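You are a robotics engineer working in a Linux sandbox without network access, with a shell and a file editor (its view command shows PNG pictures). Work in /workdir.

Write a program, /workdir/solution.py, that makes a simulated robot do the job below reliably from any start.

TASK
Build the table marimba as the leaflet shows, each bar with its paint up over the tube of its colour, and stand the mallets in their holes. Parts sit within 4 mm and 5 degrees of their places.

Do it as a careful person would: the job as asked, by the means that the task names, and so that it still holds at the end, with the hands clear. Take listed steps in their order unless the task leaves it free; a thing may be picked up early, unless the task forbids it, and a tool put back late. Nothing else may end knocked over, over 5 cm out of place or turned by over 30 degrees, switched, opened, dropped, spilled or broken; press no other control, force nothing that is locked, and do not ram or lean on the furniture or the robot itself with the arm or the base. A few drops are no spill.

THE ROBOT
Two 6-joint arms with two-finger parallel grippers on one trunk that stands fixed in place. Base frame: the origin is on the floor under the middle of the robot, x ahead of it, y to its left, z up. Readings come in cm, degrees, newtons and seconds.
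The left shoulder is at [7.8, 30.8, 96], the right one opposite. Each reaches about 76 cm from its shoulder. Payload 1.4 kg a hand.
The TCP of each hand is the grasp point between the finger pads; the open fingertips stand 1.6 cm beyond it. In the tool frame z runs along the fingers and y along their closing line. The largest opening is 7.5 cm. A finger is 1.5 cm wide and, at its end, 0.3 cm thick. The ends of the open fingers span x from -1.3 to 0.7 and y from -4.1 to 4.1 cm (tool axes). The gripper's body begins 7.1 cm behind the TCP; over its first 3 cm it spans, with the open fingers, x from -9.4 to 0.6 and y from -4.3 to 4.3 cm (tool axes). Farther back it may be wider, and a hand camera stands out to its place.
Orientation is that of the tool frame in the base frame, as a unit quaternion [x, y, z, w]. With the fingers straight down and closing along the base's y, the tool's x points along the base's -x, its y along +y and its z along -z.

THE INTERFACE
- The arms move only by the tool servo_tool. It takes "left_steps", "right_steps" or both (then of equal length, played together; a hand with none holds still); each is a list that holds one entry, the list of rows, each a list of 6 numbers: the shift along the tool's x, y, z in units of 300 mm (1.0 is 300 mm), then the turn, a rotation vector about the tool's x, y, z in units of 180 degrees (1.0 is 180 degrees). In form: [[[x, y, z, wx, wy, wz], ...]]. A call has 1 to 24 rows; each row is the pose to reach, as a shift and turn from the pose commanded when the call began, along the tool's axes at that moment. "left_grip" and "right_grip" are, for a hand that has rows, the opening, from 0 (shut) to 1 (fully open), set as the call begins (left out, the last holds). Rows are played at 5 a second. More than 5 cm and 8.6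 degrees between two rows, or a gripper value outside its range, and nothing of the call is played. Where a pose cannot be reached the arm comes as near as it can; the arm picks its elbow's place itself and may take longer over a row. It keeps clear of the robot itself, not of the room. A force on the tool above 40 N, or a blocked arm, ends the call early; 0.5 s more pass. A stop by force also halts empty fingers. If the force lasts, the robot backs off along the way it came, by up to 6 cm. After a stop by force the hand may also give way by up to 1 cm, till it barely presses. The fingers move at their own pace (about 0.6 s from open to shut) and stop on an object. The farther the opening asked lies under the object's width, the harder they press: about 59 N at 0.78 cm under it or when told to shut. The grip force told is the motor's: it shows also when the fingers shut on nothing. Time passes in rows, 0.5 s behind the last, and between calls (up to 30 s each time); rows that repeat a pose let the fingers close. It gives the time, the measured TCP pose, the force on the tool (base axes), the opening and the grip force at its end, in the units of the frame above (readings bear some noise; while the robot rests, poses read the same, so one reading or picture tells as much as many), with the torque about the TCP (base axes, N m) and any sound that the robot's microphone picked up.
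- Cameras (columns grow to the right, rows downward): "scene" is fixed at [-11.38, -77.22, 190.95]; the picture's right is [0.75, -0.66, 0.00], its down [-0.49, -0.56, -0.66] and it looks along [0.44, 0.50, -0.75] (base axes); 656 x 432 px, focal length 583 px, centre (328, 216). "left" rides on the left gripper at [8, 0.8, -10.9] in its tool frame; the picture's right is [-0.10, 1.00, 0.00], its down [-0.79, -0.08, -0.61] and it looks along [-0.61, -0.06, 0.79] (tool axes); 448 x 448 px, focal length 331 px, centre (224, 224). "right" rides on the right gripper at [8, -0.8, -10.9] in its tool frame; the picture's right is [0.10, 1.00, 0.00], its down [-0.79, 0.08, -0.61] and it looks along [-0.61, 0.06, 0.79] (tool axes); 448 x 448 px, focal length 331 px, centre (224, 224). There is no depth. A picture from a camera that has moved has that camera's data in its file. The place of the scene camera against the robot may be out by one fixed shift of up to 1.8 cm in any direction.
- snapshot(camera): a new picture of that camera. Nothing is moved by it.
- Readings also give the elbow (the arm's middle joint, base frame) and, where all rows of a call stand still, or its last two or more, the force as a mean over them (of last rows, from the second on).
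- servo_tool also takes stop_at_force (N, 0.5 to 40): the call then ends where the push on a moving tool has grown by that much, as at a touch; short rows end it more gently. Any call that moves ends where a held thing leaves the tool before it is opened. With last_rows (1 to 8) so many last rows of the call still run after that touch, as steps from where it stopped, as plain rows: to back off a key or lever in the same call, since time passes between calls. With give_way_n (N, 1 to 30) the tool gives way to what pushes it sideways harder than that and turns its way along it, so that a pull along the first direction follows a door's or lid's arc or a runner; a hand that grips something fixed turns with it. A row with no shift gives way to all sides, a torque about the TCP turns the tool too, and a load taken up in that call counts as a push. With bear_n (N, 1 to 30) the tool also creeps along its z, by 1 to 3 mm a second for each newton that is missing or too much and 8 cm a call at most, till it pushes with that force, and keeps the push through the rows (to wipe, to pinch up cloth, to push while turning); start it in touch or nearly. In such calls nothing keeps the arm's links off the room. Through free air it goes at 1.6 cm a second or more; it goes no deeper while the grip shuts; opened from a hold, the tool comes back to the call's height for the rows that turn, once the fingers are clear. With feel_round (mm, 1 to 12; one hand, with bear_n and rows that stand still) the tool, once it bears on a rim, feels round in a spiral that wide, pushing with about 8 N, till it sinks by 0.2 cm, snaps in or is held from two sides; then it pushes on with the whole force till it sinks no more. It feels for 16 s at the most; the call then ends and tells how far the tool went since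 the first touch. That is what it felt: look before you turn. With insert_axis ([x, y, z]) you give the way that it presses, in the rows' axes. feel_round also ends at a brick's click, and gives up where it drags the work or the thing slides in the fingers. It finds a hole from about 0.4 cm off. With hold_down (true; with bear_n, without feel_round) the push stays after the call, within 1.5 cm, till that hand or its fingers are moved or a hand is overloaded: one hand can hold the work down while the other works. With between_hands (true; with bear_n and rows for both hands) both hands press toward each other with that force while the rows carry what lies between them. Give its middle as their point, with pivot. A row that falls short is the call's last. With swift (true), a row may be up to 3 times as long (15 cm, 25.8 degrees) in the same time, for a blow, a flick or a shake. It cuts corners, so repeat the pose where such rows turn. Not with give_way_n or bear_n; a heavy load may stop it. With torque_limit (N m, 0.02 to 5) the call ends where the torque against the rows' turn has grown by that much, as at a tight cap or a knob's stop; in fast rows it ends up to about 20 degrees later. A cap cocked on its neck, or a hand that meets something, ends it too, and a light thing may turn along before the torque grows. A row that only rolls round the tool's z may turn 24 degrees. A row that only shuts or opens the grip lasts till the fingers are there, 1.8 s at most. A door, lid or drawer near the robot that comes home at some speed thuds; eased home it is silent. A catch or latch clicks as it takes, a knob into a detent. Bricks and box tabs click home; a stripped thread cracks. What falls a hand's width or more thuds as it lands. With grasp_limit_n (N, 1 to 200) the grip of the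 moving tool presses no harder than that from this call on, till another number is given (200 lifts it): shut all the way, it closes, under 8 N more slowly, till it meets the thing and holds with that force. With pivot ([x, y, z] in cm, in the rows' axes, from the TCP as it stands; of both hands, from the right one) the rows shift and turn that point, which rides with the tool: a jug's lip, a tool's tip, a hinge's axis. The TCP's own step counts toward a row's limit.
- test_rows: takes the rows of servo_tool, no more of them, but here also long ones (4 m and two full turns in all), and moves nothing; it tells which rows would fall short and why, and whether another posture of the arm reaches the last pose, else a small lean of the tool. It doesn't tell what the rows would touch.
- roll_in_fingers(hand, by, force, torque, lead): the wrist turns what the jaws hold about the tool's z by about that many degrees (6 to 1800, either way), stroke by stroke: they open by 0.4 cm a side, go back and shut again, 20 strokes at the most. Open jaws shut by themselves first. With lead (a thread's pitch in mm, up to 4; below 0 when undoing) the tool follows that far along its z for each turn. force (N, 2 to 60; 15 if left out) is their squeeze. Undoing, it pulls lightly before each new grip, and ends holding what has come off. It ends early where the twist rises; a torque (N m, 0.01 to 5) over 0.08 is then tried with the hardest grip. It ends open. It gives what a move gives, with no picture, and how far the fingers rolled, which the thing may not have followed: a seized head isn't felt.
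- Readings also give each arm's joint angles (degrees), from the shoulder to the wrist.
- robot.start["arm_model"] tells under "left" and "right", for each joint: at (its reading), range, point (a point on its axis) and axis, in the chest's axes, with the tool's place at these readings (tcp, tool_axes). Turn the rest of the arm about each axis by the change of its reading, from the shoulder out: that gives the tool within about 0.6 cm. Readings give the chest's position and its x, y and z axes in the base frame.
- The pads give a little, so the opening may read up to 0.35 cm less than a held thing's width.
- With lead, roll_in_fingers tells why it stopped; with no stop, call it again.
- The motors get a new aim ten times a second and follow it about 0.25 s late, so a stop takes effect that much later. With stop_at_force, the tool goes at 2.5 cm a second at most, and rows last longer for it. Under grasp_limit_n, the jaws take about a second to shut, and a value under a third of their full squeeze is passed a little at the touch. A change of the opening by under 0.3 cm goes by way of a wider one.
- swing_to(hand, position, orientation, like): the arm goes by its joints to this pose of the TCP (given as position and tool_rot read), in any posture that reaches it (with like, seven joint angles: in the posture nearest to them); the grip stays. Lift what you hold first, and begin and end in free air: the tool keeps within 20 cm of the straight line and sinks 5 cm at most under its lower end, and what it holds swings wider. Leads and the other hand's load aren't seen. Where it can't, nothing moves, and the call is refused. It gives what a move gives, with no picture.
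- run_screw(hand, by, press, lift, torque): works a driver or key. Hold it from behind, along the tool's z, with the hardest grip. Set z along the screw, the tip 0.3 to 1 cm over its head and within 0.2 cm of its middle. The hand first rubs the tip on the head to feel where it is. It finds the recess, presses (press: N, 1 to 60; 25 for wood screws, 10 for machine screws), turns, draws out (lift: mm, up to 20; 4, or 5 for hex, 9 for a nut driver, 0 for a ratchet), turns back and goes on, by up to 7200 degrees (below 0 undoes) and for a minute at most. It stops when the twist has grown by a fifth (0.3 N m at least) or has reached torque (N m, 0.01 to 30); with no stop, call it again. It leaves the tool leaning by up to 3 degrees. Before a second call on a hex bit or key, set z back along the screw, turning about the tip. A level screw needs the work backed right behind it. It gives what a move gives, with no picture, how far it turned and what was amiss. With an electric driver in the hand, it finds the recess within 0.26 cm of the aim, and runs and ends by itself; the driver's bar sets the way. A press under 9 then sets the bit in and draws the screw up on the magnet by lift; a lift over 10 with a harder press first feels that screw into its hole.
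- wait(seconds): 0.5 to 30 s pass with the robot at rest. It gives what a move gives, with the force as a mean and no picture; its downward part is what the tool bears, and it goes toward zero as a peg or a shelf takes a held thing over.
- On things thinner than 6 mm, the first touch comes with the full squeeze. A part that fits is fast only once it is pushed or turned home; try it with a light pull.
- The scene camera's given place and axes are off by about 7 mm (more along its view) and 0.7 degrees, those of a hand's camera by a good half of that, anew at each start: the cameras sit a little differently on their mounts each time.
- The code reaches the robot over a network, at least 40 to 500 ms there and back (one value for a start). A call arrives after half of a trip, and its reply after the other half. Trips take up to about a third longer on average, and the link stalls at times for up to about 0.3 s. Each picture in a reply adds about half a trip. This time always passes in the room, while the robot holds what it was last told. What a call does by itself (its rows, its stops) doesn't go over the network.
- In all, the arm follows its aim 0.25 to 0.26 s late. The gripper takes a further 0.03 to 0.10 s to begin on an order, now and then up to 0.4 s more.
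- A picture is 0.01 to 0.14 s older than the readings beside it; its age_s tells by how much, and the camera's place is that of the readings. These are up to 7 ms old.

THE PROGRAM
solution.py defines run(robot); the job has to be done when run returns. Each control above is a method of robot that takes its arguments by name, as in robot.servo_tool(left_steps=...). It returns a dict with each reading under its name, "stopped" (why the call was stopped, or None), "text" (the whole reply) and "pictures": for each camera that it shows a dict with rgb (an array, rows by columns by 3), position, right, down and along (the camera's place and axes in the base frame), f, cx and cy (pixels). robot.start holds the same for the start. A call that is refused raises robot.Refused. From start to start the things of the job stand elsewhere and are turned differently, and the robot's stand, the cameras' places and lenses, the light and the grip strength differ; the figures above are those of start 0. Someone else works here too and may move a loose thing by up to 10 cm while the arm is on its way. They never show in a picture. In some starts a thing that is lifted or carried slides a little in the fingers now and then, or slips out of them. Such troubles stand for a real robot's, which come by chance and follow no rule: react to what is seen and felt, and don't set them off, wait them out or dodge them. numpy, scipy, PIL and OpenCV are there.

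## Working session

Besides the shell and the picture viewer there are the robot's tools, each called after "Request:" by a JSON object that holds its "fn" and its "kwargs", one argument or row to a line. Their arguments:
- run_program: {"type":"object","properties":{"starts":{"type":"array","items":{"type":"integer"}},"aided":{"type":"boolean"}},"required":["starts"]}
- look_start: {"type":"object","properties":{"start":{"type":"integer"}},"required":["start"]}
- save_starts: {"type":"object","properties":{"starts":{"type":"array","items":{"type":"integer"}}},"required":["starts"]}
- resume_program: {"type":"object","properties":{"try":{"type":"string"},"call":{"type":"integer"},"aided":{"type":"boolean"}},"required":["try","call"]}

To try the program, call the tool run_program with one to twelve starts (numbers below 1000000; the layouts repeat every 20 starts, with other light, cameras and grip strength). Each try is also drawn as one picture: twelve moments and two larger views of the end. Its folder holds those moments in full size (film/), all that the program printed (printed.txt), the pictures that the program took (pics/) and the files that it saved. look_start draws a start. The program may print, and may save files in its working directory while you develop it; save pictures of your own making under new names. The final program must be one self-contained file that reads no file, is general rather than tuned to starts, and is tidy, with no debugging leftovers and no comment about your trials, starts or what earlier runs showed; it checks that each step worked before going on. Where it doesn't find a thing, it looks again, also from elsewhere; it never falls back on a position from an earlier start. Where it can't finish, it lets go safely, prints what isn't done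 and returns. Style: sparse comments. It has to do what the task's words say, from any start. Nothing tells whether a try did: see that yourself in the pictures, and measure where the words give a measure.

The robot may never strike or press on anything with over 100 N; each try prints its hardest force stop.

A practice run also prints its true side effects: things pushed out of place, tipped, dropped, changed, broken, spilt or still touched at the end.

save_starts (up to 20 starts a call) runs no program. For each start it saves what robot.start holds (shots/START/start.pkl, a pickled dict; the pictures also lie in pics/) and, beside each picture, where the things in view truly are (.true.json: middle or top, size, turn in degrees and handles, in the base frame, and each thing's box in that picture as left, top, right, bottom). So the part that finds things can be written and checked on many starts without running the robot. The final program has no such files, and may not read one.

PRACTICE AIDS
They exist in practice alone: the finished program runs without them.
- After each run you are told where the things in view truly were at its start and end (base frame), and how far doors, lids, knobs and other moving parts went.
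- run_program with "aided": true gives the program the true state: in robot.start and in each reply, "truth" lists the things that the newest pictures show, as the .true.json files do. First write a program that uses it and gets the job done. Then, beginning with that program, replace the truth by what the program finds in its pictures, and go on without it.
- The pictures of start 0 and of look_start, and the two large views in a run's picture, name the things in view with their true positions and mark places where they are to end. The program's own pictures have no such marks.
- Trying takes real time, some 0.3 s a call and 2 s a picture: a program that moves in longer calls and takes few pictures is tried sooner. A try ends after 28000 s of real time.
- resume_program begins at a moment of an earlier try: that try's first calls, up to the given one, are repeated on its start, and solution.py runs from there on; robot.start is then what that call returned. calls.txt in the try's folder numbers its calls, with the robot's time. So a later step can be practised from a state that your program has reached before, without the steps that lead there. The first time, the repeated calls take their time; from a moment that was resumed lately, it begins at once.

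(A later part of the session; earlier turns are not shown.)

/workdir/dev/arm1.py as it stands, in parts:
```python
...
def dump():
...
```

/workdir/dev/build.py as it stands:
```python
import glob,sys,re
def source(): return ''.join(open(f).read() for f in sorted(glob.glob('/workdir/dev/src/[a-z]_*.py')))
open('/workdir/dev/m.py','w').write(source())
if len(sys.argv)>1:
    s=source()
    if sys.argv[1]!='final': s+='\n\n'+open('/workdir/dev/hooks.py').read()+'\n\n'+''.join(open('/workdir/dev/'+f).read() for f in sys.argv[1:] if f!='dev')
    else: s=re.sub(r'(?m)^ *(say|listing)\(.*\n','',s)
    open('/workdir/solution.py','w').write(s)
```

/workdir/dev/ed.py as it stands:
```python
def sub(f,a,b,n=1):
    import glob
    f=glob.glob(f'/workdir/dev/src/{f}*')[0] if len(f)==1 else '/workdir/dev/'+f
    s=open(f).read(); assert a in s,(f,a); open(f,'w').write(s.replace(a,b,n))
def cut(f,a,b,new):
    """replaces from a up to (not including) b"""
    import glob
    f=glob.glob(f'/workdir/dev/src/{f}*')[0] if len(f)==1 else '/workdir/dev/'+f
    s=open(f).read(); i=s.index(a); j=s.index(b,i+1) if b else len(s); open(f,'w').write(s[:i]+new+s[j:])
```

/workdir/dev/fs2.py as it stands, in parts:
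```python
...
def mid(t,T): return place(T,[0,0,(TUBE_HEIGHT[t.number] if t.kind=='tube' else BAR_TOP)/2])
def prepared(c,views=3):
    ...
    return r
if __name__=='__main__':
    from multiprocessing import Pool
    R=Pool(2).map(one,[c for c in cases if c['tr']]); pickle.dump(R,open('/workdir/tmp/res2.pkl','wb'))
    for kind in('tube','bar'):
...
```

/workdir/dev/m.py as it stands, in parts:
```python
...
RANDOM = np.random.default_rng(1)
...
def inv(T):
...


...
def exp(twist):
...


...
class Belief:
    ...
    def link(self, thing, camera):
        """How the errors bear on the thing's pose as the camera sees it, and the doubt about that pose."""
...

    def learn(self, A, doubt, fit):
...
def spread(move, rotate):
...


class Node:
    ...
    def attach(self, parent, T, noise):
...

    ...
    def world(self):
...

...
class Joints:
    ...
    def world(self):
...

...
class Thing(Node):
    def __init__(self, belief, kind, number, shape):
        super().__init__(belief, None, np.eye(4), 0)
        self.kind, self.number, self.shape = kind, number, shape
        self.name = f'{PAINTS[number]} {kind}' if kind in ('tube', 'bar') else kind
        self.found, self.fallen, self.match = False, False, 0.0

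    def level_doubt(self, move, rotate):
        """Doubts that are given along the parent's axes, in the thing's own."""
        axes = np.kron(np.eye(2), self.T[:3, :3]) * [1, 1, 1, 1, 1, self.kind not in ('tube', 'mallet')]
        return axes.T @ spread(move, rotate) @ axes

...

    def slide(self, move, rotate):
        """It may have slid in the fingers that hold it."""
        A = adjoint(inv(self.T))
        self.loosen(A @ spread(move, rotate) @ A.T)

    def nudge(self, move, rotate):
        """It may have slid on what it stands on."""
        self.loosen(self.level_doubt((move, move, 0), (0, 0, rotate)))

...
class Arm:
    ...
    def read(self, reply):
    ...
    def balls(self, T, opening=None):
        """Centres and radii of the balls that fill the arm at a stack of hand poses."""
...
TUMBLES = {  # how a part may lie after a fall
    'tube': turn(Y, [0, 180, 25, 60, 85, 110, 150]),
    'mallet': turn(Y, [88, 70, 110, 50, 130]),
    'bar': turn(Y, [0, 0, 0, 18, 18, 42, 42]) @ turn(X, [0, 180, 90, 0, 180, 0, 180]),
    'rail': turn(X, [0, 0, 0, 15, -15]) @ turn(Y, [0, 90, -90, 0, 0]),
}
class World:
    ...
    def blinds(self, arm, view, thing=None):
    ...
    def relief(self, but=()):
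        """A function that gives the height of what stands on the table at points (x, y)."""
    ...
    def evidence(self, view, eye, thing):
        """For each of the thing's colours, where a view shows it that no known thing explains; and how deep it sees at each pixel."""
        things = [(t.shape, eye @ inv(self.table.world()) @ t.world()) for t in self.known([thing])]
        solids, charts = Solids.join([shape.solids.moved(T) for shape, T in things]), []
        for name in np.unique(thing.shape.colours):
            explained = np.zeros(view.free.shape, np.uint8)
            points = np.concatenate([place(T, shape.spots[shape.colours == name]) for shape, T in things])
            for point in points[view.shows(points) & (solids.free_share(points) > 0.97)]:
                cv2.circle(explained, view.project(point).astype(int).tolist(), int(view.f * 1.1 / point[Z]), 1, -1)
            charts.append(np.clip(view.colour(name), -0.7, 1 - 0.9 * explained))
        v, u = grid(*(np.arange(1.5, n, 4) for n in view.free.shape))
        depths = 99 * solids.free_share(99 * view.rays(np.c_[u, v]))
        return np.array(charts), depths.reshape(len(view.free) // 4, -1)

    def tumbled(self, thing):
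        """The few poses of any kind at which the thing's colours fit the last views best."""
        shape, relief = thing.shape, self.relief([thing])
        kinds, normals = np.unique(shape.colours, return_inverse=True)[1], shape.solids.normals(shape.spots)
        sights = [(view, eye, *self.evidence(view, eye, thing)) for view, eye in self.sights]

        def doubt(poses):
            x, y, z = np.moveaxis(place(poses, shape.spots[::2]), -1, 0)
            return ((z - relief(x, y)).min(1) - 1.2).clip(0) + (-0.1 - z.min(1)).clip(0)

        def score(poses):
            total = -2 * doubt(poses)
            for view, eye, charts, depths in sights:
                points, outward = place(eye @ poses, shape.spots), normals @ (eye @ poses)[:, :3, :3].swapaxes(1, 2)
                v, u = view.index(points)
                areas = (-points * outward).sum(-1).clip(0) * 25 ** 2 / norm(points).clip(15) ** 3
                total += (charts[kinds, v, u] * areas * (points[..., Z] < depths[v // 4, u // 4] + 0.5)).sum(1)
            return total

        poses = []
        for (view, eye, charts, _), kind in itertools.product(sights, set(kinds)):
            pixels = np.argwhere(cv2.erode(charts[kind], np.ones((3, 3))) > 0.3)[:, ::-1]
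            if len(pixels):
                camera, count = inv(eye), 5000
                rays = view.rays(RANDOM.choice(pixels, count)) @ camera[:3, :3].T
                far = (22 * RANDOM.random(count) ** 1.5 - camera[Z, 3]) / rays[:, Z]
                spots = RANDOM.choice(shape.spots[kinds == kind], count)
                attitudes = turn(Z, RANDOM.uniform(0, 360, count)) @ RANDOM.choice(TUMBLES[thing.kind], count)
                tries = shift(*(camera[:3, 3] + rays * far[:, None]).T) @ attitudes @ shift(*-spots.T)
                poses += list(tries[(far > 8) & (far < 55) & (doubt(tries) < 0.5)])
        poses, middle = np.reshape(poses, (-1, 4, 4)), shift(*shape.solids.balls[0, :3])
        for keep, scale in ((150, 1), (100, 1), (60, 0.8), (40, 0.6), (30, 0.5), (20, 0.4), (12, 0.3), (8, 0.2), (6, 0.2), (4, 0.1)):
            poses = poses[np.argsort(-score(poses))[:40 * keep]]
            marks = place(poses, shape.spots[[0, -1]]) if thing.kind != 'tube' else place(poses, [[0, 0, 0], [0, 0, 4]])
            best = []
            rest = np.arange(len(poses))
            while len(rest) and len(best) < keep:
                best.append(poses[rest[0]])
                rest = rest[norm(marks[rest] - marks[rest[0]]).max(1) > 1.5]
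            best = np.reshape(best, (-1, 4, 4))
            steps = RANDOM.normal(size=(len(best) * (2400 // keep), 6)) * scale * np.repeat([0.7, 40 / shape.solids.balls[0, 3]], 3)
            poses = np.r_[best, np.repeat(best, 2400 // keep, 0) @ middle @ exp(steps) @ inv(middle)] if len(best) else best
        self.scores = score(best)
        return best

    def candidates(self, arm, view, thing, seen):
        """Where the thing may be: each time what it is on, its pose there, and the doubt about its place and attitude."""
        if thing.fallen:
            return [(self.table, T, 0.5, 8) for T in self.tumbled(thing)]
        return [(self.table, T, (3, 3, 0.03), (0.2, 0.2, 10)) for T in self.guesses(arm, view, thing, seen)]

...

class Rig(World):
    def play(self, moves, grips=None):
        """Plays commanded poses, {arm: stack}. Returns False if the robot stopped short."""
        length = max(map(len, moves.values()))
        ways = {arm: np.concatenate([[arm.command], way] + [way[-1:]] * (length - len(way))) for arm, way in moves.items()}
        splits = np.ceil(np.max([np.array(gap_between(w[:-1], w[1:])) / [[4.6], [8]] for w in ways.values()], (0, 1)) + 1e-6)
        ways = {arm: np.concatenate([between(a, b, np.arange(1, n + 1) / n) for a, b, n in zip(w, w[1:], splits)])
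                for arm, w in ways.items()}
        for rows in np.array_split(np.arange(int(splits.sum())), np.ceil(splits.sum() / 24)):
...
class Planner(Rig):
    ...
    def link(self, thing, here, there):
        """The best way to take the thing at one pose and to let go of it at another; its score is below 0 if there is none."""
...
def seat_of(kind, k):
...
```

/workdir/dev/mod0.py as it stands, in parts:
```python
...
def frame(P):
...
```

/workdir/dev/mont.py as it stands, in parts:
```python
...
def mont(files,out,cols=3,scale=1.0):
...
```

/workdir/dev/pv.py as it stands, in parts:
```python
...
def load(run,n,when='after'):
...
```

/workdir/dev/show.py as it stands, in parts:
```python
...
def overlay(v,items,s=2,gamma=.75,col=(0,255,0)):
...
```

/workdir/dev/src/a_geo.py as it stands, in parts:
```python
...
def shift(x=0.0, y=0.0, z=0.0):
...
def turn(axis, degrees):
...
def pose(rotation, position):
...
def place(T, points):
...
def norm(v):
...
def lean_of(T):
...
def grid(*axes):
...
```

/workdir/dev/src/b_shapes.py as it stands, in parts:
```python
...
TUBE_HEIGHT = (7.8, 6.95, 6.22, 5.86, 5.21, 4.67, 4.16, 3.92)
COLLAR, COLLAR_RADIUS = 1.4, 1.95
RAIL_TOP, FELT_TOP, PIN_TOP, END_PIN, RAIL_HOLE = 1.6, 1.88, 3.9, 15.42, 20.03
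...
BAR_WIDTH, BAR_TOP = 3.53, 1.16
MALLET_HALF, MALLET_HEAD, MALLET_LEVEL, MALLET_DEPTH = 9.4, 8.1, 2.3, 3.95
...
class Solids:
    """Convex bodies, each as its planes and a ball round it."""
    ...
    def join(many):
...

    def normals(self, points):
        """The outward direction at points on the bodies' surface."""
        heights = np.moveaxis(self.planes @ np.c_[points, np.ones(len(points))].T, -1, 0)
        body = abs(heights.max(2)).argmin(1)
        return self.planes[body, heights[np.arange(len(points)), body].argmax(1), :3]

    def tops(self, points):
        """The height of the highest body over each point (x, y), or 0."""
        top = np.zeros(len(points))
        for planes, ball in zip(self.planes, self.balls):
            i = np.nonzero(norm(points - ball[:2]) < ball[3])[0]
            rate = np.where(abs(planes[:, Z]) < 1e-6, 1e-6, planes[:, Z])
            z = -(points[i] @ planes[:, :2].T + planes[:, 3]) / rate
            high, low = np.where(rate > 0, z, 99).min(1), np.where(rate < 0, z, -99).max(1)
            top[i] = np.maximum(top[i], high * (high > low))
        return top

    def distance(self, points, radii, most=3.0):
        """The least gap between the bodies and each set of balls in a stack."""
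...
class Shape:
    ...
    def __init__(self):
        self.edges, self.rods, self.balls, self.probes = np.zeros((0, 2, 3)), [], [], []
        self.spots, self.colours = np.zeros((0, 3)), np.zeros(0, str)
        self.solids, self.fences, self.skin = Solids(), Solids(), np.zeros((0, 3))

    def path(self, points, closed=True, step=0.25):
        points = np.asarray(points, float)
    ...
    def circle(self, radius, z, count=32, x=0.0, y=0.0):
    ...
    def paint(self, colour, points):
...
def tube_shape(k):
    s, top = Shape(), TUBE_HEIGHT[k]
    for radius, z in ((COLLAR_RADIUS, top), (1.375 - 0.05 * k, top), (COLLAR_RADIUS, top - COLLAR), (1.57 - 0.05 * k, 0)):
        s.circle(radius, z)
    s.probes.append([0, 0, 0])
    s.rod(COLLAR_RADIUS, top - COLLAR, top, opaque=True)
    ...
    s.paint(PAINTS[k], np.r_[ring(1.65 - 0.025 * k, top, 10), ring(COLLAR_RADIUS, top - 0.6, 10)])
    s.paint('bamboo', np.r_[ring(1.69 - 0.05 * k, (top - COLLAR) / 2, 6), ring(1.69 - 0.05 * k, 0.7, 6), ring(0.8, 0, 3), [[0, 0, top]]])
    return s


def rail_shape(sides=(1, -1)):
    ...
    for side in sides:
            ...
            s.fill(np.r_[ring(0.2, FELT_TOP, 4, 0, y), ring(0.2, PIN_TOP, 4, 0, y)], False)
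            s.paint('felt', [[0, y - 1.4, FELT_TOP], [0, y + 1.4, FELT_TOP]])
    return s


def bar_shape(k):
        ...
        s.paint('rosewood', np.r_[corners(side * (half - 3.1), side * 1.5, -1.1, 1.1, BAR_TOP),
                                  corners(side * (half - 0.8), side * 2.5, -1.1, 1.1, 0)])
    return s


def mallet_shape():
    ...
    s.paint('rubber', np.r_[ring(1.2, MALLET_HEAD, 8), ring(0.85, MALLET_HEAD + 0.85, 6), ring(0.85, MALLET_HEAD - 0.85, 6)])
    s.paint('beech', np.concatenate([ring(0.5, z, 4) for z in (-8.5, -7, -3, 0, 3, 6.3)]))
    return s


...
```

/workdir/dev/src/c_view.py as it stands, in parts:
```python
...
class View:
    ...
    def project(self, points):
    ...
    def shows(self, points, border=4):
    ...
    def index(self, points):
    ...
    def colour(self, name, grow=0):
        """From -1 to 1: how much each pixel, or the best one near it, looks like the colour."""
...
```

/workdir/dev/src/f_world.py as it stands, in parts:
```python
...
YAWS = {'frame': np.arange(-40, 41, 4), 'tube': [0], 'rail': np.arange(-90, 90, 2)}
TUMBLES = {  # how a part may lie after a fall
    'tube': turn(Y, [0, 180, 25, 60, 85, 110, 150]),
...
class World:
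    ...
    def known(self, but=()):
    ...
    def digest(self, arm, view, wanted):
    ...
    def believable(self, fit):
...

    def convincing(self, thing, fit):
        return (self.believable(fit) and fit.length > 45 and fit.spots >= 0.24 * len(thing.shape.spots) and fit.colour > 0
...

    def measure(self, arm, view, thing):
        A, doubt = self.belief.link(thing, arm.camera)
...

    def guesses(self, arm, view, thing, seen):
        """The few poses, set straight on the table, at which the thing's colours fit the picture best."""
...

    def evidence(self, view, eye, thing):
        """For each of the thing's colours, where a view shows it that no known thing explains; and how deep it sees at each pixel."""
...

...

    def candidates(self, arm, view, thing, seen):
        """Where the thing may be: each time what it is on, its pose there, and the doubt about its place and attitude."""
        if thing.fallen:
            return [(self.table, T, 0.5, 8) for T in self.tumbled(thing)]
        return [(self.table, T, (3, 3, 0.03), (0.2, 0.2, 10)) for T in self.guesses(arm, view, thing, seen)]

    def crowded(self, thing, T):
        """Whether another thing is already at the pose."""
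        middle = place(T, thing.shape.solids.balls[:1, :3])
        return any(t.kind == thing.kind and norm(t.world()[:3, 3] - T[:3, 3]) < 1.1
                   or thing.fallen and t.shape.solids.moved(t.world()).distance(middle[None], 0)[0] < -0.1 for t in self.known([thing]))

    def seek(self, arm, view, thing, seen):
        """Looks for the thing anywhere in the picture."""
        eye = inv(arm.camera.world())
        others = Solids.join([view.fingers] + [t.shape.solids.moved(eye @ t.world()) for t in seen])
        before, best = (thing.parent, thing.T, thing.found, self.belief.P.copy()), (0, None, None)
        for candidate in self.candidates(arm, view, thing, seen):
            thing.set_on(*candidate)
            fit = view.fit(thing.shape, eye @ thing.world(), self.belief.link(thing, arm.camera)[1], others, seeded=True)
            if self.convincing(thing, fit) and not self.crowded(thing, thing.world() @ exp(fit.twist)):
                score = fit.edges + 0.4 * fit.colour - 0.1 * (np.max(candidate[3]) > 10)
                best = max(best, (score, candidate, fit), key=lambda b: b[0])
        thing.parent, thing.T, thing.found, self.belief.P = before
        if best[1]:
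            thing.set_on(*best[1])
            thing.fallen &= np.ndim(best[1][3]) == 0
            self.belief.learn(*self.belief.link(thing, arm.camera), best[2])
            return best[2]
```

```bash
cd /workdir/dev; cat > e_.py <<'EOF'
from ed import *
cut('b','    def normals(self','    def tops(self','''    def surface(self, count):
        """Points spread evenly over the bodies' outside, and the outward direction at each."""
        low, high = (self.balls[:, :3] - self.balls[:, 3:]).min(0), (self.balls[:, :3] + self.balls[:, 3:]).max(0)
        points = np.c_[tuple(grid(*(np.arange(a, b, 0.3) for a, b in zip(low, high))))]
        points = points[abs(self.distance(points[:, None], 0) - 0.15) < 0.15]
        points = points[np.linspace(0, len(points) - 1, count).astype(int)]
        heights = np.moveaxis(self.planes @ np.c_[points, np.ones(count)].T, -1, 0)
        body = heights.max(2).argmin(1)
        planes = self.planes[body, heights[np.arange(count), body].argmax(1)]
        return points - heights.max(2).min(1)[:, None] * planes[:, :3], planes[:, :3]

''')
sub('b',"""        self.solids, self.fences, self.skin = Solids(), Solids(), np.zeros((0, 3))
""","""        self.solids, self.fences, self.skin = Solids(), Solids(), np.zeros((0, 3))
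        self.painted = None  # tells which points of its surface have the first of its two colours
""")
sub('b',"""[[0, 0, top]]])
""","""[[0, 0, top]]])
    s.painted = lambda x, y, z: (z > top - COLLAR - 0.01) & (np.hypot(x, y) > 1.3 - 0.05 * k)
""")
sub('b',"""            s.paint('felt', [[0, y - 1.4, FELT_TOP], [0, y + 1.4, FELT_TOP]])
""","""            s.paint('felt', [[0, y - 1.4, FELT_TOP], [0, y + 1.4, FELT_TOP]])
    s.painted = lambda x, y, z: z < RAIL_TOP + 0.01
""")
sub('b',"""side * 2.5, -1.1, 1.1, 0)])
""","""side * 2.5, -1.1, 1.1, 0)])
    s.painted = lambda x, y, z: (abs(x) > half - 2.4) & (z > BAR_TOP - 0.01)
""")
sub('b',"""(-8.5, -7, -3, 0, 3, 6.3)]))
""","""(-8.5, -7, -3, 0, 3, 6.3)]))
    s.painted = lambda x, y, z: z > MALLET_HEAD - 1.2
""")
sub('f',"for name in np.unique(thing.shape.colours):","for name in thing.shape.colours[[0, -1]]:")
sub('f',"charts.append(np.clip(view.colour(name), -0.7, 1 - 0.9 * explained))","charts.append(cv2.GaussianBlur(np.clip(view.colour(name), -0.7, 1 - 0.9 * explained), (0, 0), 1.5))")
cut('f','    def tumbled(self','    def candidates(self','''    def tumbled(self, thing):
        """The few poses of any kind at which the thing covers most of its two colours in the last views."""
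        relief, (surface, normals) = self.relief([thing]), thing.shape.solids.surface(211)
        kinds = 1 - thing.shape.painted(*surface.T)
        sights = [(view, eye, *self.evidence(view, eye, thing)) for view, eye in self.sights]

        def misfit(poses):
            """How far the thing would float, or sink into the table."""
            x, y, z = np.moveaxis(place(poses, surface[::7]), -1, 0)
            return ((z - relief(x, y)).min(1) - 0.9).clip(0) + (-0.1 - z.min(1)).clip(0) + (self.frame.T[X, 3] - 34 - x.mean(1)).clip(0)

        def score(poses, some):
            total = -misfit(poses)
            for view, eye, charts, depths in sights:
                T = (eye @ poses).astype(np.float32)
                points, outward = place(T, surface[some]), normals[some] @ T[:, :3, :3].swapaxes(1, 2)
                v, u = view.index(points)
                areas = (-points * outward).sum(-1).clip(0) * (points[..., Z] < depths[v // 4, u // 4] + 0.5) / norm(points).clip(15) ** 3
                covered = charts[kinds[some], v, u] * areas @ np.eye(2)[kinds[some]] * 300 * some.step
                total += (covered / np.sqrt(abs(covered) + 1)).sum(1)
            return total

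        poses = []
        for (view, eye, charts, _), kind in itertools.product(sights, (0, 1)):
            pixels, camera, count = np.argwhere(charts[kind] > 0.4)[:, ::-1], inv(eye), 5000
            if len(pixels):
                rays = view.rays(RANDOM.choice(pixels, count)) @ camera[:3, :3].T
                far = (22 * RANDOM.random(count) ** 1.5 - camera[Z, 3]) / rays[:, Z]
                attitudes = turn(Z, RANDOM.uniform(0, 360, count)) @ RANDOM.choice(TUMBLES[thing.kind], count)
                tries = shift(*(camera[:3, 3] + rays * far[:, None]).T) @ attitudes @ shift(*-RANDOM.choice(surface[kinds == kind], count).T)
                poses += list(tries[(far > 8) & (far < 55) & (misfit(tries) < 0.5)])
        poses, (*middle, size) = np.reshape(poses, (-1, 4, 4)), thing.shape.solids.balls[0]
        for keep, scale, step in ((150, 1, 5), (100, 1, 3), (60, 0.8, 3), (40, 0.7, 2), (24, 0.6, 2), (16, 0.5, 1), (10, 0.4, 1), (6, 0.3, 1), (4, 0, 1)):
            poses = poses[np.argsort(-score(poses, slice(0, None, step)))[:40 * keep]]
            marks, best = np.c_[place(poses, middle)[:, 0] if 0 else place(poses, [middle])[:, 0], 3 * poses[:, :3, Z]], []
            while len(poses) and len(best) < keep:
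                best.append(poses[0])
                poses, marks = (a[norm(marks - marks[0]) > 1.8] for a in (poses, marks))
            poses = np.repeat(np.reshape(best, (-1, 4, 4)), 1500 // keep, 0)
            steps = RANDOM.normal(size=(len(poses), 6)) * scale * np.repeat([0.7, 40 / size], 3)
            steps[::1500 // keep] = 0
            poses = poses @ shift(*middle) @ exp(steps) @ inv(shift(*middle)) if best else poses
        self.scores = score(np.reshape(best, (-1, 4, 4)), slice(0, None, 1))
        return np.reshape(best, (-1, 4, 4))

''')
sub('fs2.py',"[c for c in cases if c['tr']]","pick()")
sub('fs2.py',"if __name__=='__main__':","""def pick():
    old=pickle.load(open('/workdir/tmp/res.pkl','rb')); ok={(r['run'],r['n']) for r in old if r['tr'] and r['free'] and 16<r['dist']<47}
    return [c for c in cases if (c['run'],c['n']) in ok and not(c['run'][-2:]=='12' and c['n']>300)]
if __name__=='__main__':""")
EOF
python e_.py; python build.py; time python fs2.py -v | cut -c1-150 | head -70
```

```text
tube visible 98 top1 57 any 70 time 0.7829393982887268
11 18 red tube 88 d25 v1 6.6:(2.4,-39) 6.4:(0.2,-9) 6.1:(1.8,-19) 6.0:(2.2,27)
11 34 green tube 81 d18 v1 3.0:(19.7,23) 2.8:(20.6,26) 2.5:(19.1,24) 2.5:(23.9,25)
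11 81 orange tube 0 d32 v1 1.8:(1.6,11) 1.8:(1.6,19) 1.6:(1.4,35) 1.6:(3.5,11)
11 206 teal tube 43 d33 v1 -0.7:(78.8,71) -0.7:(80.4,95) -0.7:(80.5,69) -0.7:(78.5,94)
12 32 green tube 180 d36 v1 1.6:(0.6,-30) 1.5:(3.5,-34) 1.4:(3.0,-91) 1.3:(1.1,-78)
12 42 green tube 180 d37 v2 1.6:(19.9,-53) 1.5:(20.4,-48) 1.5:(25.3,-47) 1.1:(25.7,-128)
12 51 green tube 180 d46 v2 1.3:(3.0,-42) 1.2:(1.0,-41) 1.1:(0.8,-62)
12 60 green tube 180 d44 v1 0.6:(1.3,-69) 0.5:(3.0,-90) 0.4:(0.6,-42) 0.4:(1.1,-17)
12 65 green tube 180 d36 v2 0.8:(2.2,-73) 0.6:(0.2,-2) 0.6:(2.4,-88)
12 113 yellow tube 86 d39 v1 2.2:(61.6,14) 2.0:(61.0,36) 2.0:(61.8,16)
12 116 yellow tube 86 d35 v1 -0.8:(20.0,40) -0.9:(19.0,41) -1.0:(21.1,36) -1.0:(0.8,19)
12 236 teal tube 73 d38 v1 2.4:(23.9,57) 1.9:(3.6,2) 1.8:(23.6,61) 1.8:(5.0,14)
14 18 red tube 73 d22 v1 7.5:(2.0,-21) 7.3:(1.1,-6) 7.2:(0.4,12)
14 52 green tube 0 d29 v2 0.5:(18.3,126) 0.5:(20.5,56) 0.4:(21.7,59) 0.4:(19.6,119)
14 61 green tube 0 d30 v1 3.3:(1.4,7) 3.1:(0.9,3)
14 112 orange tube 54 d24 v1 5.7:(0.6,-27) 5.6:(0.8,-5) 5.5:(4.2,-24) 5.4:(3.1,-21)
14 261 blue tube 63 d41 v1 7.3:(1.4,15) 7.2:(0.8,24) 6.9:(1.0,-10)
15 21 red tube 85 d41 v1 2.7:(2.3,-3) 2.5:(1.0,5)
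15 45 orange tube 90 d34 v2 9.3:(1.7,-2) 8.3:(1.9,14)
15 52 orange tube 74 d21 v1 7.2:(3.0,-41) 7.2:(1.6,1) 6.7:(2.0,-33) 6.7:(2.9,-5)
15 53 orange tube 74 d32 v2 12.3:(1.7,-2) 10.3:(1.1,-1)
15 78 green tube 85 d36 v1 2.2:(1.7,52) 2.0:(1.8,29) 1.8:(4.0,45) 1.8:(2.6,66)
15 79 green tube 85 d44 v2 2.4:(2.1,38) 2.0:(3.6,28) 1.9:(1.6,8) 1.9:(2.8,42)
15 80 green tube 85 d40 v3 3.4:(2.0,-3) 2.4:(1.6,26)
15 88 green tube 85 d36 v2 2.1:(35.2,44) 1.9:(42.9,38) 1.6:(45.7,36) 1.5:(42.0,49)
15 97 green tube 85 d41 v2 -0.1:(2.8,-37) -0.1:(2.9,-48)
15 106 green tube 85 d39 v1 -0.3:(2.3,-3) -0.4:(1.6,-16) -0.6:(43.8,23)
15 148 yellow tube 86 d35 v3 13.3:(1.5,-9)
15 187 blue tube 80 d25 v1 6.2:(2.1,-9) 5.7:(2.3,22)
15 222 teal tube 104 d45 v1 4.4:(12.5,11) 4.2:(12.1,61) 4.2:(12.6,-11)
15 226 teal tube 104 d30 v2 4.4:(12.8,3) 3.9:(12.2,52) 3.9:(12.6,26)
18 42 green tube 85 d41 v1 0.1:(50.1,31) 0.1:(49.6,-22) 0.0:(49.3,20) 0.0:(45.3,-4)
18 51 green tube 85 d36 v1 0.3:(47.0,45) 0.2:(48.7,57) 0.2:(46.6,14) 0.2:(44.4,49)
8 41 green tube 0 d30 v2 1.4:(1.5,2) 0.6:(22.8,72) 0.5:(20.5,116) 0.5:(22.7,121)
8 59 green tube 0 d35 v1 1.3:(1.5,33) 0.7:(0.7,22)
8 95 red tube 0 d31 v1 3.8:(1.3,4) 3.2:(2.3,4) 3.1:(2.6,33)
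8 143 teal tube 65 d35 v1 3.7:(1.9,4) 3.7:(2.0,43) 3.6:(0.9,22) 3.6:(3.3,-2)
8 196 blue tube 31 d24 v1 3.8:(2.6,-16) 3.8:(2.7,-17) 3.7:(1.8,4) 3.4:(3.5,10)
9 15 red tube 2 d28 v1 4.2:(4.8,57) 4.2:(10.0,86) 4.0:(8.0,91) 3.9:(6.9,36)
9 33 green tube 99 d25 v1 5.2:(1.5,11) 5.0:(0.8,2) 4.7:(1.2,28)
9 254 teal tube 0 d24 v1 6.1:(2.4,26) 6.0:(1.0,4)
bar visible 15 top1 5 any 5 time 0.7829393982887268
17 212 blue bar 9 d27 v1 4.3:(1.7,-1) 3.9:(18.7,136) 3.8:(15.0,57)
17 238 orange bar 0 d26 v1 6.7:(19.8,152)
19 135 yellow bar 0 d29 v1 4.8:(2.7,15) 4.5:(4.5,23)
19 162 red bar 0 d24 v1 4.3:(1.7,6) 3.6:(2.5,12) 3.6:(4.2,9)
19 230 green bar 0 d35 v1 3.4:(3.2,21) 3.4:(1.5,5) 3.3:(1.9,11) 3.3:(7.6,44)
20 162 red bar 138 d31 v3 7.0:(2.2,-36) 6.9:(2.1,36)
20 167 red bar 138 d26 v1 3.6:(52.0,-1) 3.3:(52.7,-4) 3.1:(51.9,8)
20 181 red bar 138 d26 v2 3.2:(3.9,17) 3.2:(2.4,21) 3.0:(3.8,17) 3.0:(1.7,25)
20 211 blue bar 0 d29 v1 6.3:(19.2,121) 6.3:(20.0,156) 6.3:(21.4,151) 6.3:(19.3,140)
20 227 orange bar 180 d25 v1 6.7:(8.4,-10) 6.7:(7.3,-14) 6.6:(9.3,-29) 6.6:(10.1,-6)
real	1m12.089s
user	2m16.888s
sys	0m4.528s
```

```bash
cd /workdir/dev; cat > e_.py <<'EOF'
from ed import *
s=open('/workdir/dev/src/f_world.py').read()
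i,j=s.index('    def evidence(self'),s.index('    def candidates(self')
moved=s[i:j]
cut('f','    def evidence(self',None,'''    def crowded(self, thing, T):
        """Whether another thing is already at the pose."""
        middle = place(T, thing.shape.solids.balls[:1, :3])
        return any(t.kind == thing.kind and norm(t.world()[:3, 3] - T[:3, 3]) < 1.1
                   or thing.fallen and t.shape.solids.moved(t.world()).distance(middle[None], 0)[0] < -0.1 for t in self.known([thing]))

    def seek(self, arm, view, thing, seen):
        """Looks anywhere in the picture for the thing, set straight on the table."""
        eye = inv(arm.camera.world())
        others = Solids.join([view.fingers] + [t.shape.solids.moved(eye @ t.world()) for t in seen])
        before, best = (thing.parent, thing.T, thing.found, self.belief.P.copy()), (0, None, None)
        for T in self.guesses(arm, view, thing, seen):
            thing.set_on(self.table, T, *ANYWHERE)
            fit = view.fit(thing.shape, eye @ thing.world(), self.belief.link(thing, arm.camera)[1], others, seeded=True)
            if self.convincing(fit) and fit.spots >= 0.24 * len(thing.shape.spots) and not self.crowded(thing, thing.world() @ exp(fit.twist)):
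                best = max(best, (fit.edges + 0.4 * fit.colour, T, fit), key=lambda b: b[0])
        thing.parent, thing.T, thing.found, self.belief.P = before
        if best[2]:
            thing.set_on(self.table, best[1], *ANYWHERE)
            self.belief.learn(*self.belief.link(thing, arm.camera), best[2])
        return bool(best[2])


class Finder(World):
    """Finds things that have fallen, and may lie in any way, from several views together."""

'''+moved+'''    def candidates(self, arm, view, thing, seen):
        """Where the thing may be: each time what it is on, its pose there, and the doubt about its place and attitude."""
        for T in self.guesses(arm, view, thing, seen):
            yield self.table, T, *ANYWHERE
        for k in range(8 if thing.kind in ('tube', 'bar') else 2):
            seat = seat_of(thing.kind, k).pose
            yield self.frame, shift(z=TUBE_HEIGHT[k] - TUBE_HEIGHT[thing.number]) @ seat if thing.kind == 'tube' else seat, (0.15, 0.15, 0.3), 1.5
        for T in self.tumbled(thing):
            yield self.table, T, 1.5, 14
        if thing.parent is self.table:
            yield self.table, thing.T, 0.6, 8

    def merits(self, thing, T, doubt):
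        """Fits the thing, near a pose on the table, to the last views. Returns the twist, and how well each view agrees."""
        others = Solids.join([t.shape.solids.moved(inv(self.table.world()) @ t.world()) for t in self.known([thing])])
        sights = sorted(self.sights, key=lambda sight: norm((sight[1] @ T)[:3, 3]))
        now, merits = T, []
        for again in (False, True):
            merits, prior = [], doubt
            for view, eye in sights:
                wide = prior + spread(0.25, 1)
                fit = view.fit(thing.shape, eye @ now, wide, Solids.join([view.fingers, others.moved(eye)]), seeded=True)
                if fit and fit.length > 15:
                    merits.append(max(min(fit.length, 150) ** 0.5 * (fit.edges + 0.15 * (fit.colour + min(fit.paint, 0.5)) - 0.6) - fit.surprise / 15, -3))
                    if merits[-1] > -1:
                        gain = prior @ np.linalg.inv(wide)
                        now, prior = now @ exp(gain @ fit.twist), prior - gain @ (wide - fit.doubt) @ gain.T
            if max(merits, default=-9) < 0:
                break
            doubt = np.linalg.inv(np.linalg.inv(doubt) + np.linalg.inv(prior + spread(0.3, 3)))
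        return now, merits

    def seek(self, arm, view, thing, seen):
        if not thing.fallen:
            return super().seek(arm, view, thing, seen)
        best, self.dbg = (1.5, None), []
        for parent, T, move, rotate in self.candidates(arm, view, thing, seen):
            base = inv(self.table.world()) @ parent.world()
            T, merits = self.merits(thing, base @ T, thing.level_doubt(move, rotate, T))
            score = sum(merits) * (1.15 if np.min(rotate) < 2 else 1)
            self.dbg.append((score, T, merits, np.min(rotate)))
            if score > best[0] and not self.crowded(thing, self.table.world() @ T):
                best = score, (parent, inv(base) @ T, np.minimum(move, 0.4), np.minimum(rotate, 4)), sum(m > 1 for m in merits)
        thing.found = bool(best[1])
        if thing.found:
            thing.set_on(*best[1])
            thing.witnesses = best[2]
        return thing.found
''')
cut('f','    def convincing(self','    def measure(self','''    def convincing(self, fit):
        return (self.believable(fit) and fit.length > 45 and min(fit.colour, fit.paint) > 0
                and fit.edges + 0.2 * fit.colour > 0.55 + 2.2 / fit.length ** 0.5)

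''')
sub('f',"TUMBLES = {","ANYWHERE = (3, 3, 0.03), (0.2, 0.2, 10)  # the doubt about a first guess on the table\nTUMBLES = {")
sub('f',"np.c_[place(poses, middle)[:, 0] if 0 else place(poses, [middle])[:, 0],","np.c_[place(poses, [middle])[:, 0],")
sub('g','class Rig(World):','class Rig(Finder):')
cut('d','    def level_doubt(self','    def slide(self','''    def level_doubt(self, move, rotate, T):
        """Doubts that are given along the parent's axes, in the thing's own at a pose."""
        axes = np.kron(np.eye(2), T[:3, :3]) * [1, 1, 1, 1, 1, self.kind not in ('tube', 'mallet')]
        return axes.T @ spread(move, rotate) @ axes + spread(0, 0.01)

    def set_on(self, parent, T, move, rotate):
        self.found = True
        self.attach(parent, T, self.level_doubt(move, rotate, T))

''')
sub('d','(0, 0, rotate)))','(0, 0, rotate), self.T))')
sub('d','self.found, self.fallen, self.match = False, False, 0.0','self.found, self.fallen, self.match, self.witnesses = False, False, 0.0, 0')
EOF
python e_.py; python build.py; cat > fs3.py <<'EOF'
exec(open('/workdir/dev/fs2.py').read().split("def one(c)")[0])
def one(c):
    w,a,v,t=prepared(c); seen=w.digest(a,v,[]); t0=time.time(); ok=w.seek(a,v,t,seen); W=w.table.world()
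    r=dict(c,name=t.name,dt=time.time()-t0,ok=ok,wit=t.witnesses)
    err=lambda T:(norm(mid(t,T)-c['tr']['centre']),lean_of(T)-c['tr']['tilt']) if c['tr'] else (99,0)
    r['c']=sorted([(s,*err(W@T),m,rot) for s,T,m,rot in w.dbg],key=lambda x:-x[0]); r['err']=err(t.world()) if ok else None
    r['views']=c['tr'] and sum(bool(vv.shows(place(e@inv(W),c['tr']['centre']))) for vv,e in w.sights)
    r['dist']=c['tr'] and norm(a.camera.world()[:3,3]-c['tr']['centre'])
    return r
def pick():
    old=pickle.load(open('/workdir/tmp/res.pkl','rb')); ok={(r['run'],r['n']) for r in old if r['tr'] and r['free'] and 16<r['dist']<47}
    return [c for c in cases if (c['run'],c['n']) in ok and not(c['run'][-2:]=='12' and c['n']>300)]
good=lambda e:e[0]<1.2 and abs(e[1])<12
if __name__=='__main__':
    from multiprocessing import Pool
    R=Pool(2).map(one,pick(),1); pickle.dump(R,open('/workdir/tmp/res3.pkl','wb'))
    for kind in('tube','bar'):
        V=[r for r in R if kind in r['name']]
        print(kind,len(V),'good',sum(r['ok'] and good(r['err']) for r in V),'near',sum(r['ok'] and not good(r['err']) and r['err'][0]<5 for r in V),'far',sum(r['ok'] and r['err'][0]>=5 for r in V),'time',np.mean([r['dt'] for r in V]))
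        for r in V:
            if '-v' in sys.argv and not(r['ok'] and good(r['err'])): print(r['run'][9:],r['n'],r['name'],r['tr']['tilt'],'d%.0f v%d'%(r['dist'],r['views']),'OK' if r['ok'] else '--',' '.join('%.1f:(%.1f,%.0f)%s'%(*c[:3],'*'*int(c[4]<2)) for c in r['c'][:3]))
EOF
time python fs3.py -v | cut -c1-150 | head -70
```

```text
tube 105 good 69 near 12 far 1 time 1.1520080430167061
11 34 green tube 81 d18 v1 -- 0.0:(31.6,-81)* 0.0:(35.6,-81)* 0.0:(39.6,-81)*
12 42 green tube 180 d37 v2 -- 0.3:(25.8,-180)* 0.0:(30.1,-180)* 0.0:(34.5,-180)*
12 51 green tube 180 d46 v2 -- 1.3:(0.3,-2) 0.0:(21.5,-180)* 0.0:(25.8,-180)*
12 53 green tube 180 d33 v3 -- 1.1:(25.8,-179)* 0.0:(47.6,-180)* 0.0:(52.0,-180)*
12 60 green tube 180 d44 v1 -- -0.1:(25.8,-179)* -1.1:(2.5,-82) -2.1:(1.1,-60)
12 65 green tube 180 d36 v2 -- 0.8:(25.8,-180)* 0.0:(61.0,-123) 0.0:(62.2,-127)
12 113 yellow tube 86 d39 v1 -- 0.2:(37.1,-86)* 0.0:(28.7,-86)* 0.0:(24.6,-86)*
12 116 yellow tube 86 d35 v1 -- 0.0:(41.3,-86)* 0.0:(37.1,-86)* 0.0:(32.8,-86)*
12 236 teal tube 73 d38 v1 OK 2.8:(5.5,-9) 2.6:(1.6,-5) -0.2:(24.5,46)
14 190 teal tube 83 d40 v1 -- 0.6:(9.9,-83)* 0.4:(10.9,-82)* 0.3:(13.3,-82)*
14 192 teal tube 83 d46 v3 -- 1.3:(9.9,-82)* 0.6:(10.9,-82)* 0.5:(13.3,-82)*
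14 193 teal tube 83 d46 v3 -- 1.6:(9.9,-82)* 0.1:(10.9,-82)* 0.1:(13.3,-82)*
14 211 teal tube 83 d42 v2 -- 0.7:(9.9,-82)* 0.0:(16.3,-83)* 0.0:(20.0,-83)*
14 216 teal tube 83 d43 v3 -- 0.4:(9.8,-82)* 0.0:(17.1,-39) 0.0:(15.0,-66)
14 249 teal tube 83 d42 v2 -- 0.7:(9.8,-82)* 0.0:(23.9,-83)* 0.0:(19.9,-67)
15 21 red tube 85 d41 v1 OK 5.2:(1.7,-0) 4.9:(1.7,-0) 4.8:(1.7,-0)
15 44 orange tube 90 d28 v1 OK 4.3:(1.7,-1) 4.1:(1.5,1) 4.1:(1.5,1)
15 45 orange tube 90 d34 v2 OK 8.5:(1.6,-0) 1.2:(9.4,-90)* 0.0:(8.5,-90)*
15 52 orange tube 74 d21 v1 OK 4.7:(1.5,1) 4.6:(1.2,2) 1.6:(1.4,-19)
15 53 orange tube 74 d32 v2 OK 10.3:(1.4,1) 1.0:(1.4,4) 0.7:(11.7,-74)*
15 54 orange tube 74 d36 v3 OK 13.2:(1.5,1) 1.9:(11.7,-74)* -1.3:(1.0,3)
15 78 green tube 85 d36 v1 -- 0.0:(36.1,-85)* 0.0:(40.4,-85)* 0.0:(44.7,-85)*
15 79 green tube 85 d44 v2 OK 2.7:(1.8,-0) 0.0:(36.1,-85)* 0.0:(40.4,-85)*
15 80 green tube 85 d40 v3 OK 5.5:(1.9,-0) 0.0:(36.1,-85)* 0.0:(40.4,-85)*
15 88 green tube 85 d36 v2 -- 1.0:(40.4,-85)* 0.0:(44.8,-85)* 0.0:(49.1,-85)*
15 97 green tube 85 d41 v2 -- 0.0:(36.1,-85)* 0.0:(40.4,-85)* 0.0:(44.7,-85)*
15 106 green tube 85 d39 v1 OK 3.8:(2.4,2) 0.0:(43.8,18) 0.0:(43.0,28)
15 111 green tube 85 d26 v2 OK 6.8:(1.9,-0) 6.2:(1.9,-0) 6.1:(1.8,-0)
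15 187 blue tube 80 d25 v1 OK 4.4:(1.8,3) 0.0:(29.4,-80)* 0.0:(32.2,-80)*
15 222 teal tube 104 d45 v1 -- 1.1:(28.8,-104)* 1.0:(45.8,-103)* 1.0:(13.0,11)
15 226 teal tube 104 d30 v2 -- 0.2:(12.7,7) 0.0:(50.1,-104)* 0.0:(45.8,-104)*
18 42 green tube 85 d41 v1 -- 0.0:(75.7,-85)* 0.0:(65.3,-51) 0.0:(47.9,-26)
18 51 green tube 85 d36 v1 -- 0.7:(50.1,-85)* 0.0:(54.3,-85)* 0.0:(75.7,-85)*
8 143 teal tube 65 d35 v1 OK 2.6:(1.4,3) 2.6:(1.2,-1) 1.8:(1.5,3)
8 196 blue tube 31 d24 v1 -- 0.9:(2.9,5) 0.3:(2.8,-1) 0.1:(2.5,3)
9 33 green tube 99 d25 v1 -- 1.1:(0.5,10) 0.7:(0.9,30) 0.5:(7.1,-99)*
bar 15 good 9 near 3 far 2 time 0.9950419902801514
17 186 teal bar 0 d28 v1 OK 5.6:(1.3,4) 5.2:(1.4,5) 4.9:(1.3,0)*
17 212 blue bar 9 d27 v1 OK 6.0:(1.2,0) 0.6:(19.1,125) 0.0:(52.5,-9)*
20 167 red bar 138 d26 v1 -- 1.3:(6.9,-138)* 0.0:(22.9,-138)* -0.4:(51.9,-11)
20 181 red bar 138 d26 v2 OK 3.3:(53.1,16) 1.4:(6.8,-137)* 0.0:(0.6,-99)
20 211 blue bar 0 d29 v1 OK 6.9:(1.4,0)* 0.0:(57.7,0)* 0.0:(53.5,0)*
20 227 orange bar 180 d25 v1 OK 5.0:(6.9,-5) 3.8:(4.7,-2) 3.8:(9.3,-5)
real	1m31.663s
user	2m57.081s
sys	0m3.371s
```

```bash
cd /workdir/dev; cat > fs4.py <<'EOF'
exec(open('/workdir/dev/fs3.py').read().split("def one(c)")[0])
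ims=[]
for x in sys.argv[1:]:
    s,n=x.split('/'); c=[c for c in cases if c['run']=='023_start'+s and c['n']==int(n)][0]
    w,a,v,t=prepared(c); seen=w.digest(a,v,[]); P=w.tumbled(t); print(x,w.scores); w.seek(a,v,t,seen); eye=inv(a.camera.world()); W=w.table.world()
    print('  ',[(round(s,1),np.round(m,1).tolist(),round(float(norm(mid(t,W@T)-c['tr']['centre'])),1)) for s,T,m,r in w.dbg if r>2])
    L=[(k.shape,eye@k.world(),w.blinds(a,v,k),(255,0,255)) for k in w.known([t]) if k.kind in('tube','bar')]
    if len(P): L.append((t.shape,eye@W@P[0],w.blinds(a,v,t),(0,255,0)))
    im=overlay(v,L,1); ch,dep=w.evidence(*w.sights[-1],t)
    p=v.project(place(eye,c['tr']['centre'])).astype(int); cv2.circle(im,p.tolist(),4,(255,255,0),-1)
    ims+=[im,(np.dstack([ch[0].clip(0),ch[1].clip(0),cv2.resize(dep,(448,448))/200])*255).astype(np.uint8)]
mont(ims,'/workdir/tmp/a.png',4,1)
EOF
python fs4.py 15/226 12/53 8/196 20/227 20/181 9/33
```

```text
Traceback (most recent call last):
  File "/workdir/dev/fs4.py", line 1, in <module>
    exec(open('/workdir/dev/fs3.py').read().split("def one(c)")[0])
    ~~~~^^^^^^^^^^^^^^^^^^^^^^^^^^^^^^^^^^^^^^^^^^^^^^^^^^^^^^^^^^^
  File "<string>", line 1
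    exec(open('/workdir/dev/fs2.py').read().split("
                                                  ^
SyntaxError: unterminated string literal (detected at line 1)
```

View /workdir/tmp/a.png

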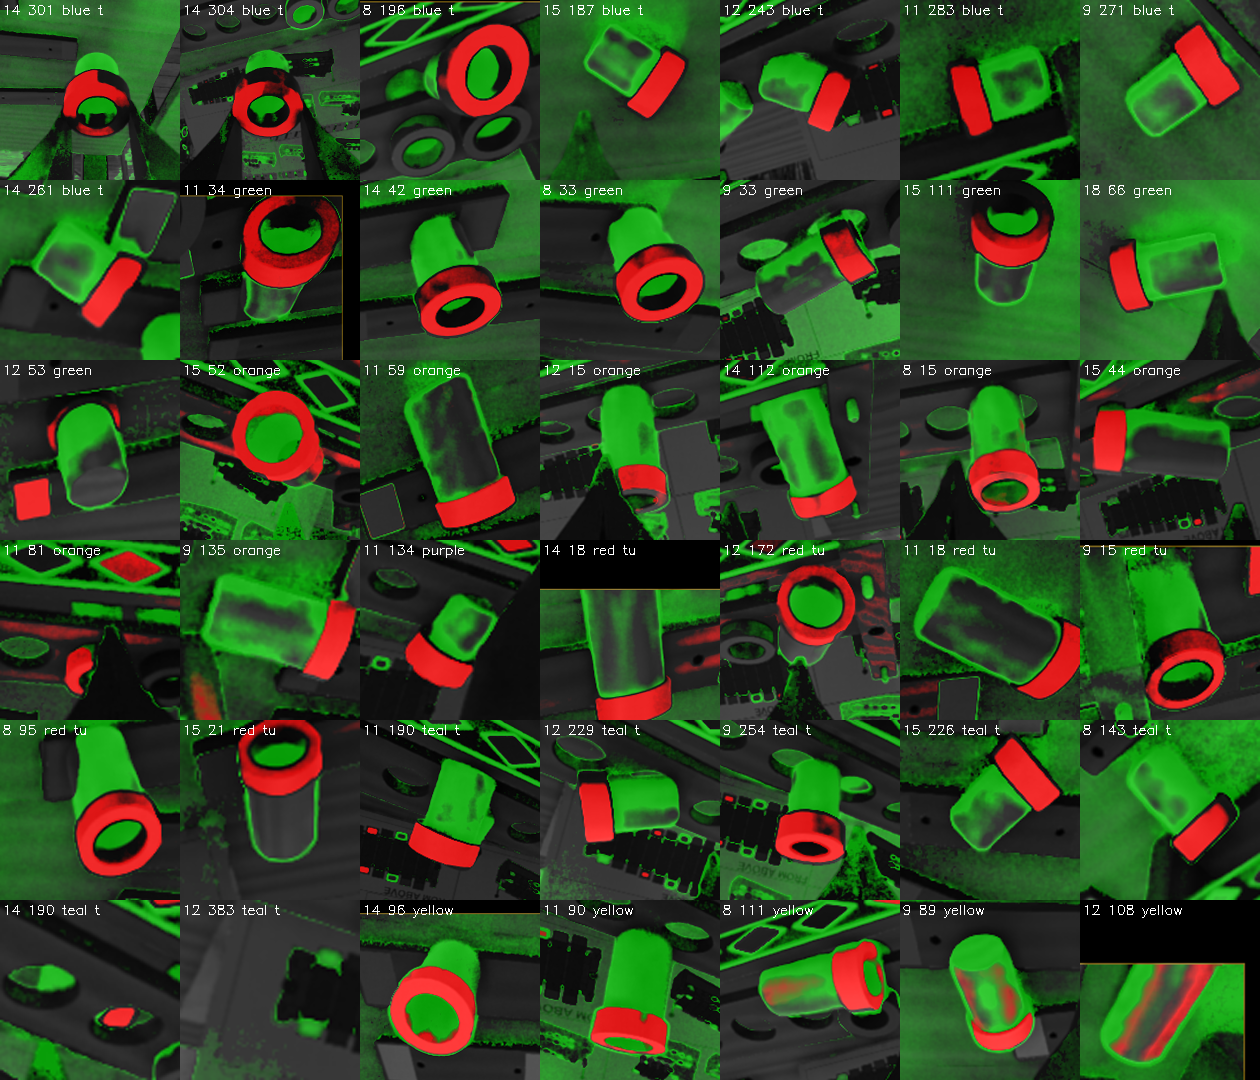

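```bash
cd /workdir/dev; sed -i '1s/fs3/fs2/' fs4.py; python fs4.py 15/226 12/53 8/196 20/227 20/181 9/33 && echo done
```

```text
15/226 [4.34 3.98 3.76]
   [(np.float64(-0.3), [-0.2, -0.3, 0.2], 12.9), (np.float64(0.3), [-0.6, 0.9], 12.0), (np.float64(-2.4), [-0.8, -1.1, -0.6], 12.4), (-6, [-3, -3], 20.8)]
12/53 [3.89 3.7 ]
   [(np.float64(3.6), [1.5, 1.1, 1.0], 0.7), (np.float64(0.9), [-0.0, 0.6, 0.4], 0.6), (np.float64(-6.0), [-1.9, -1.8, -2.3], 2.9), (-3, [-3], 19.9)]
8/196 [3.78 3.59 3.55 3.55]
   [(np.float64(0.9), [0.9], 2.7), (np.float64(-0.5), [-0.5], 3.4), (np.float64(1.2), [1.2], 2.8), (np.float64(0.5), [0.5], 2.5), (-3, [-3], 10.8)]
20/227 [6.78 6.77 6.64]
   [(np.float64(2.8), [2.8], 6.0), (np.float64(4.0), [4.0], 9.4), (np.float64(2.8), [2.8], 8.5), (np.float64(4.9), [4.9], 6.1), (-3, [-3], 1.8)]
20/181 [3.2  2.96 2.86 2.83]
   [(np.float64(-1.7), [-1.2, -0.5], 5.6), (np.float64(-1.8), [-1.8], 5.8), (np.float64(-3.6), [-3.0, -0.6], 1.7), (np.float64(-2.0), [1.0, -3.0], 7.0), (np.float64(3.6), [3.6], 53.1)]
9/33 [5.05 5.05 4.83 4.75]
   [(np.float64(1.3), [1.3], 0.4), (np.float64(0.0), [0.0], 0.2), (np.float64(1.6), [1.6], 0.2), (np.float64(-2.7), [-2.7], 7.3)]
done
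```

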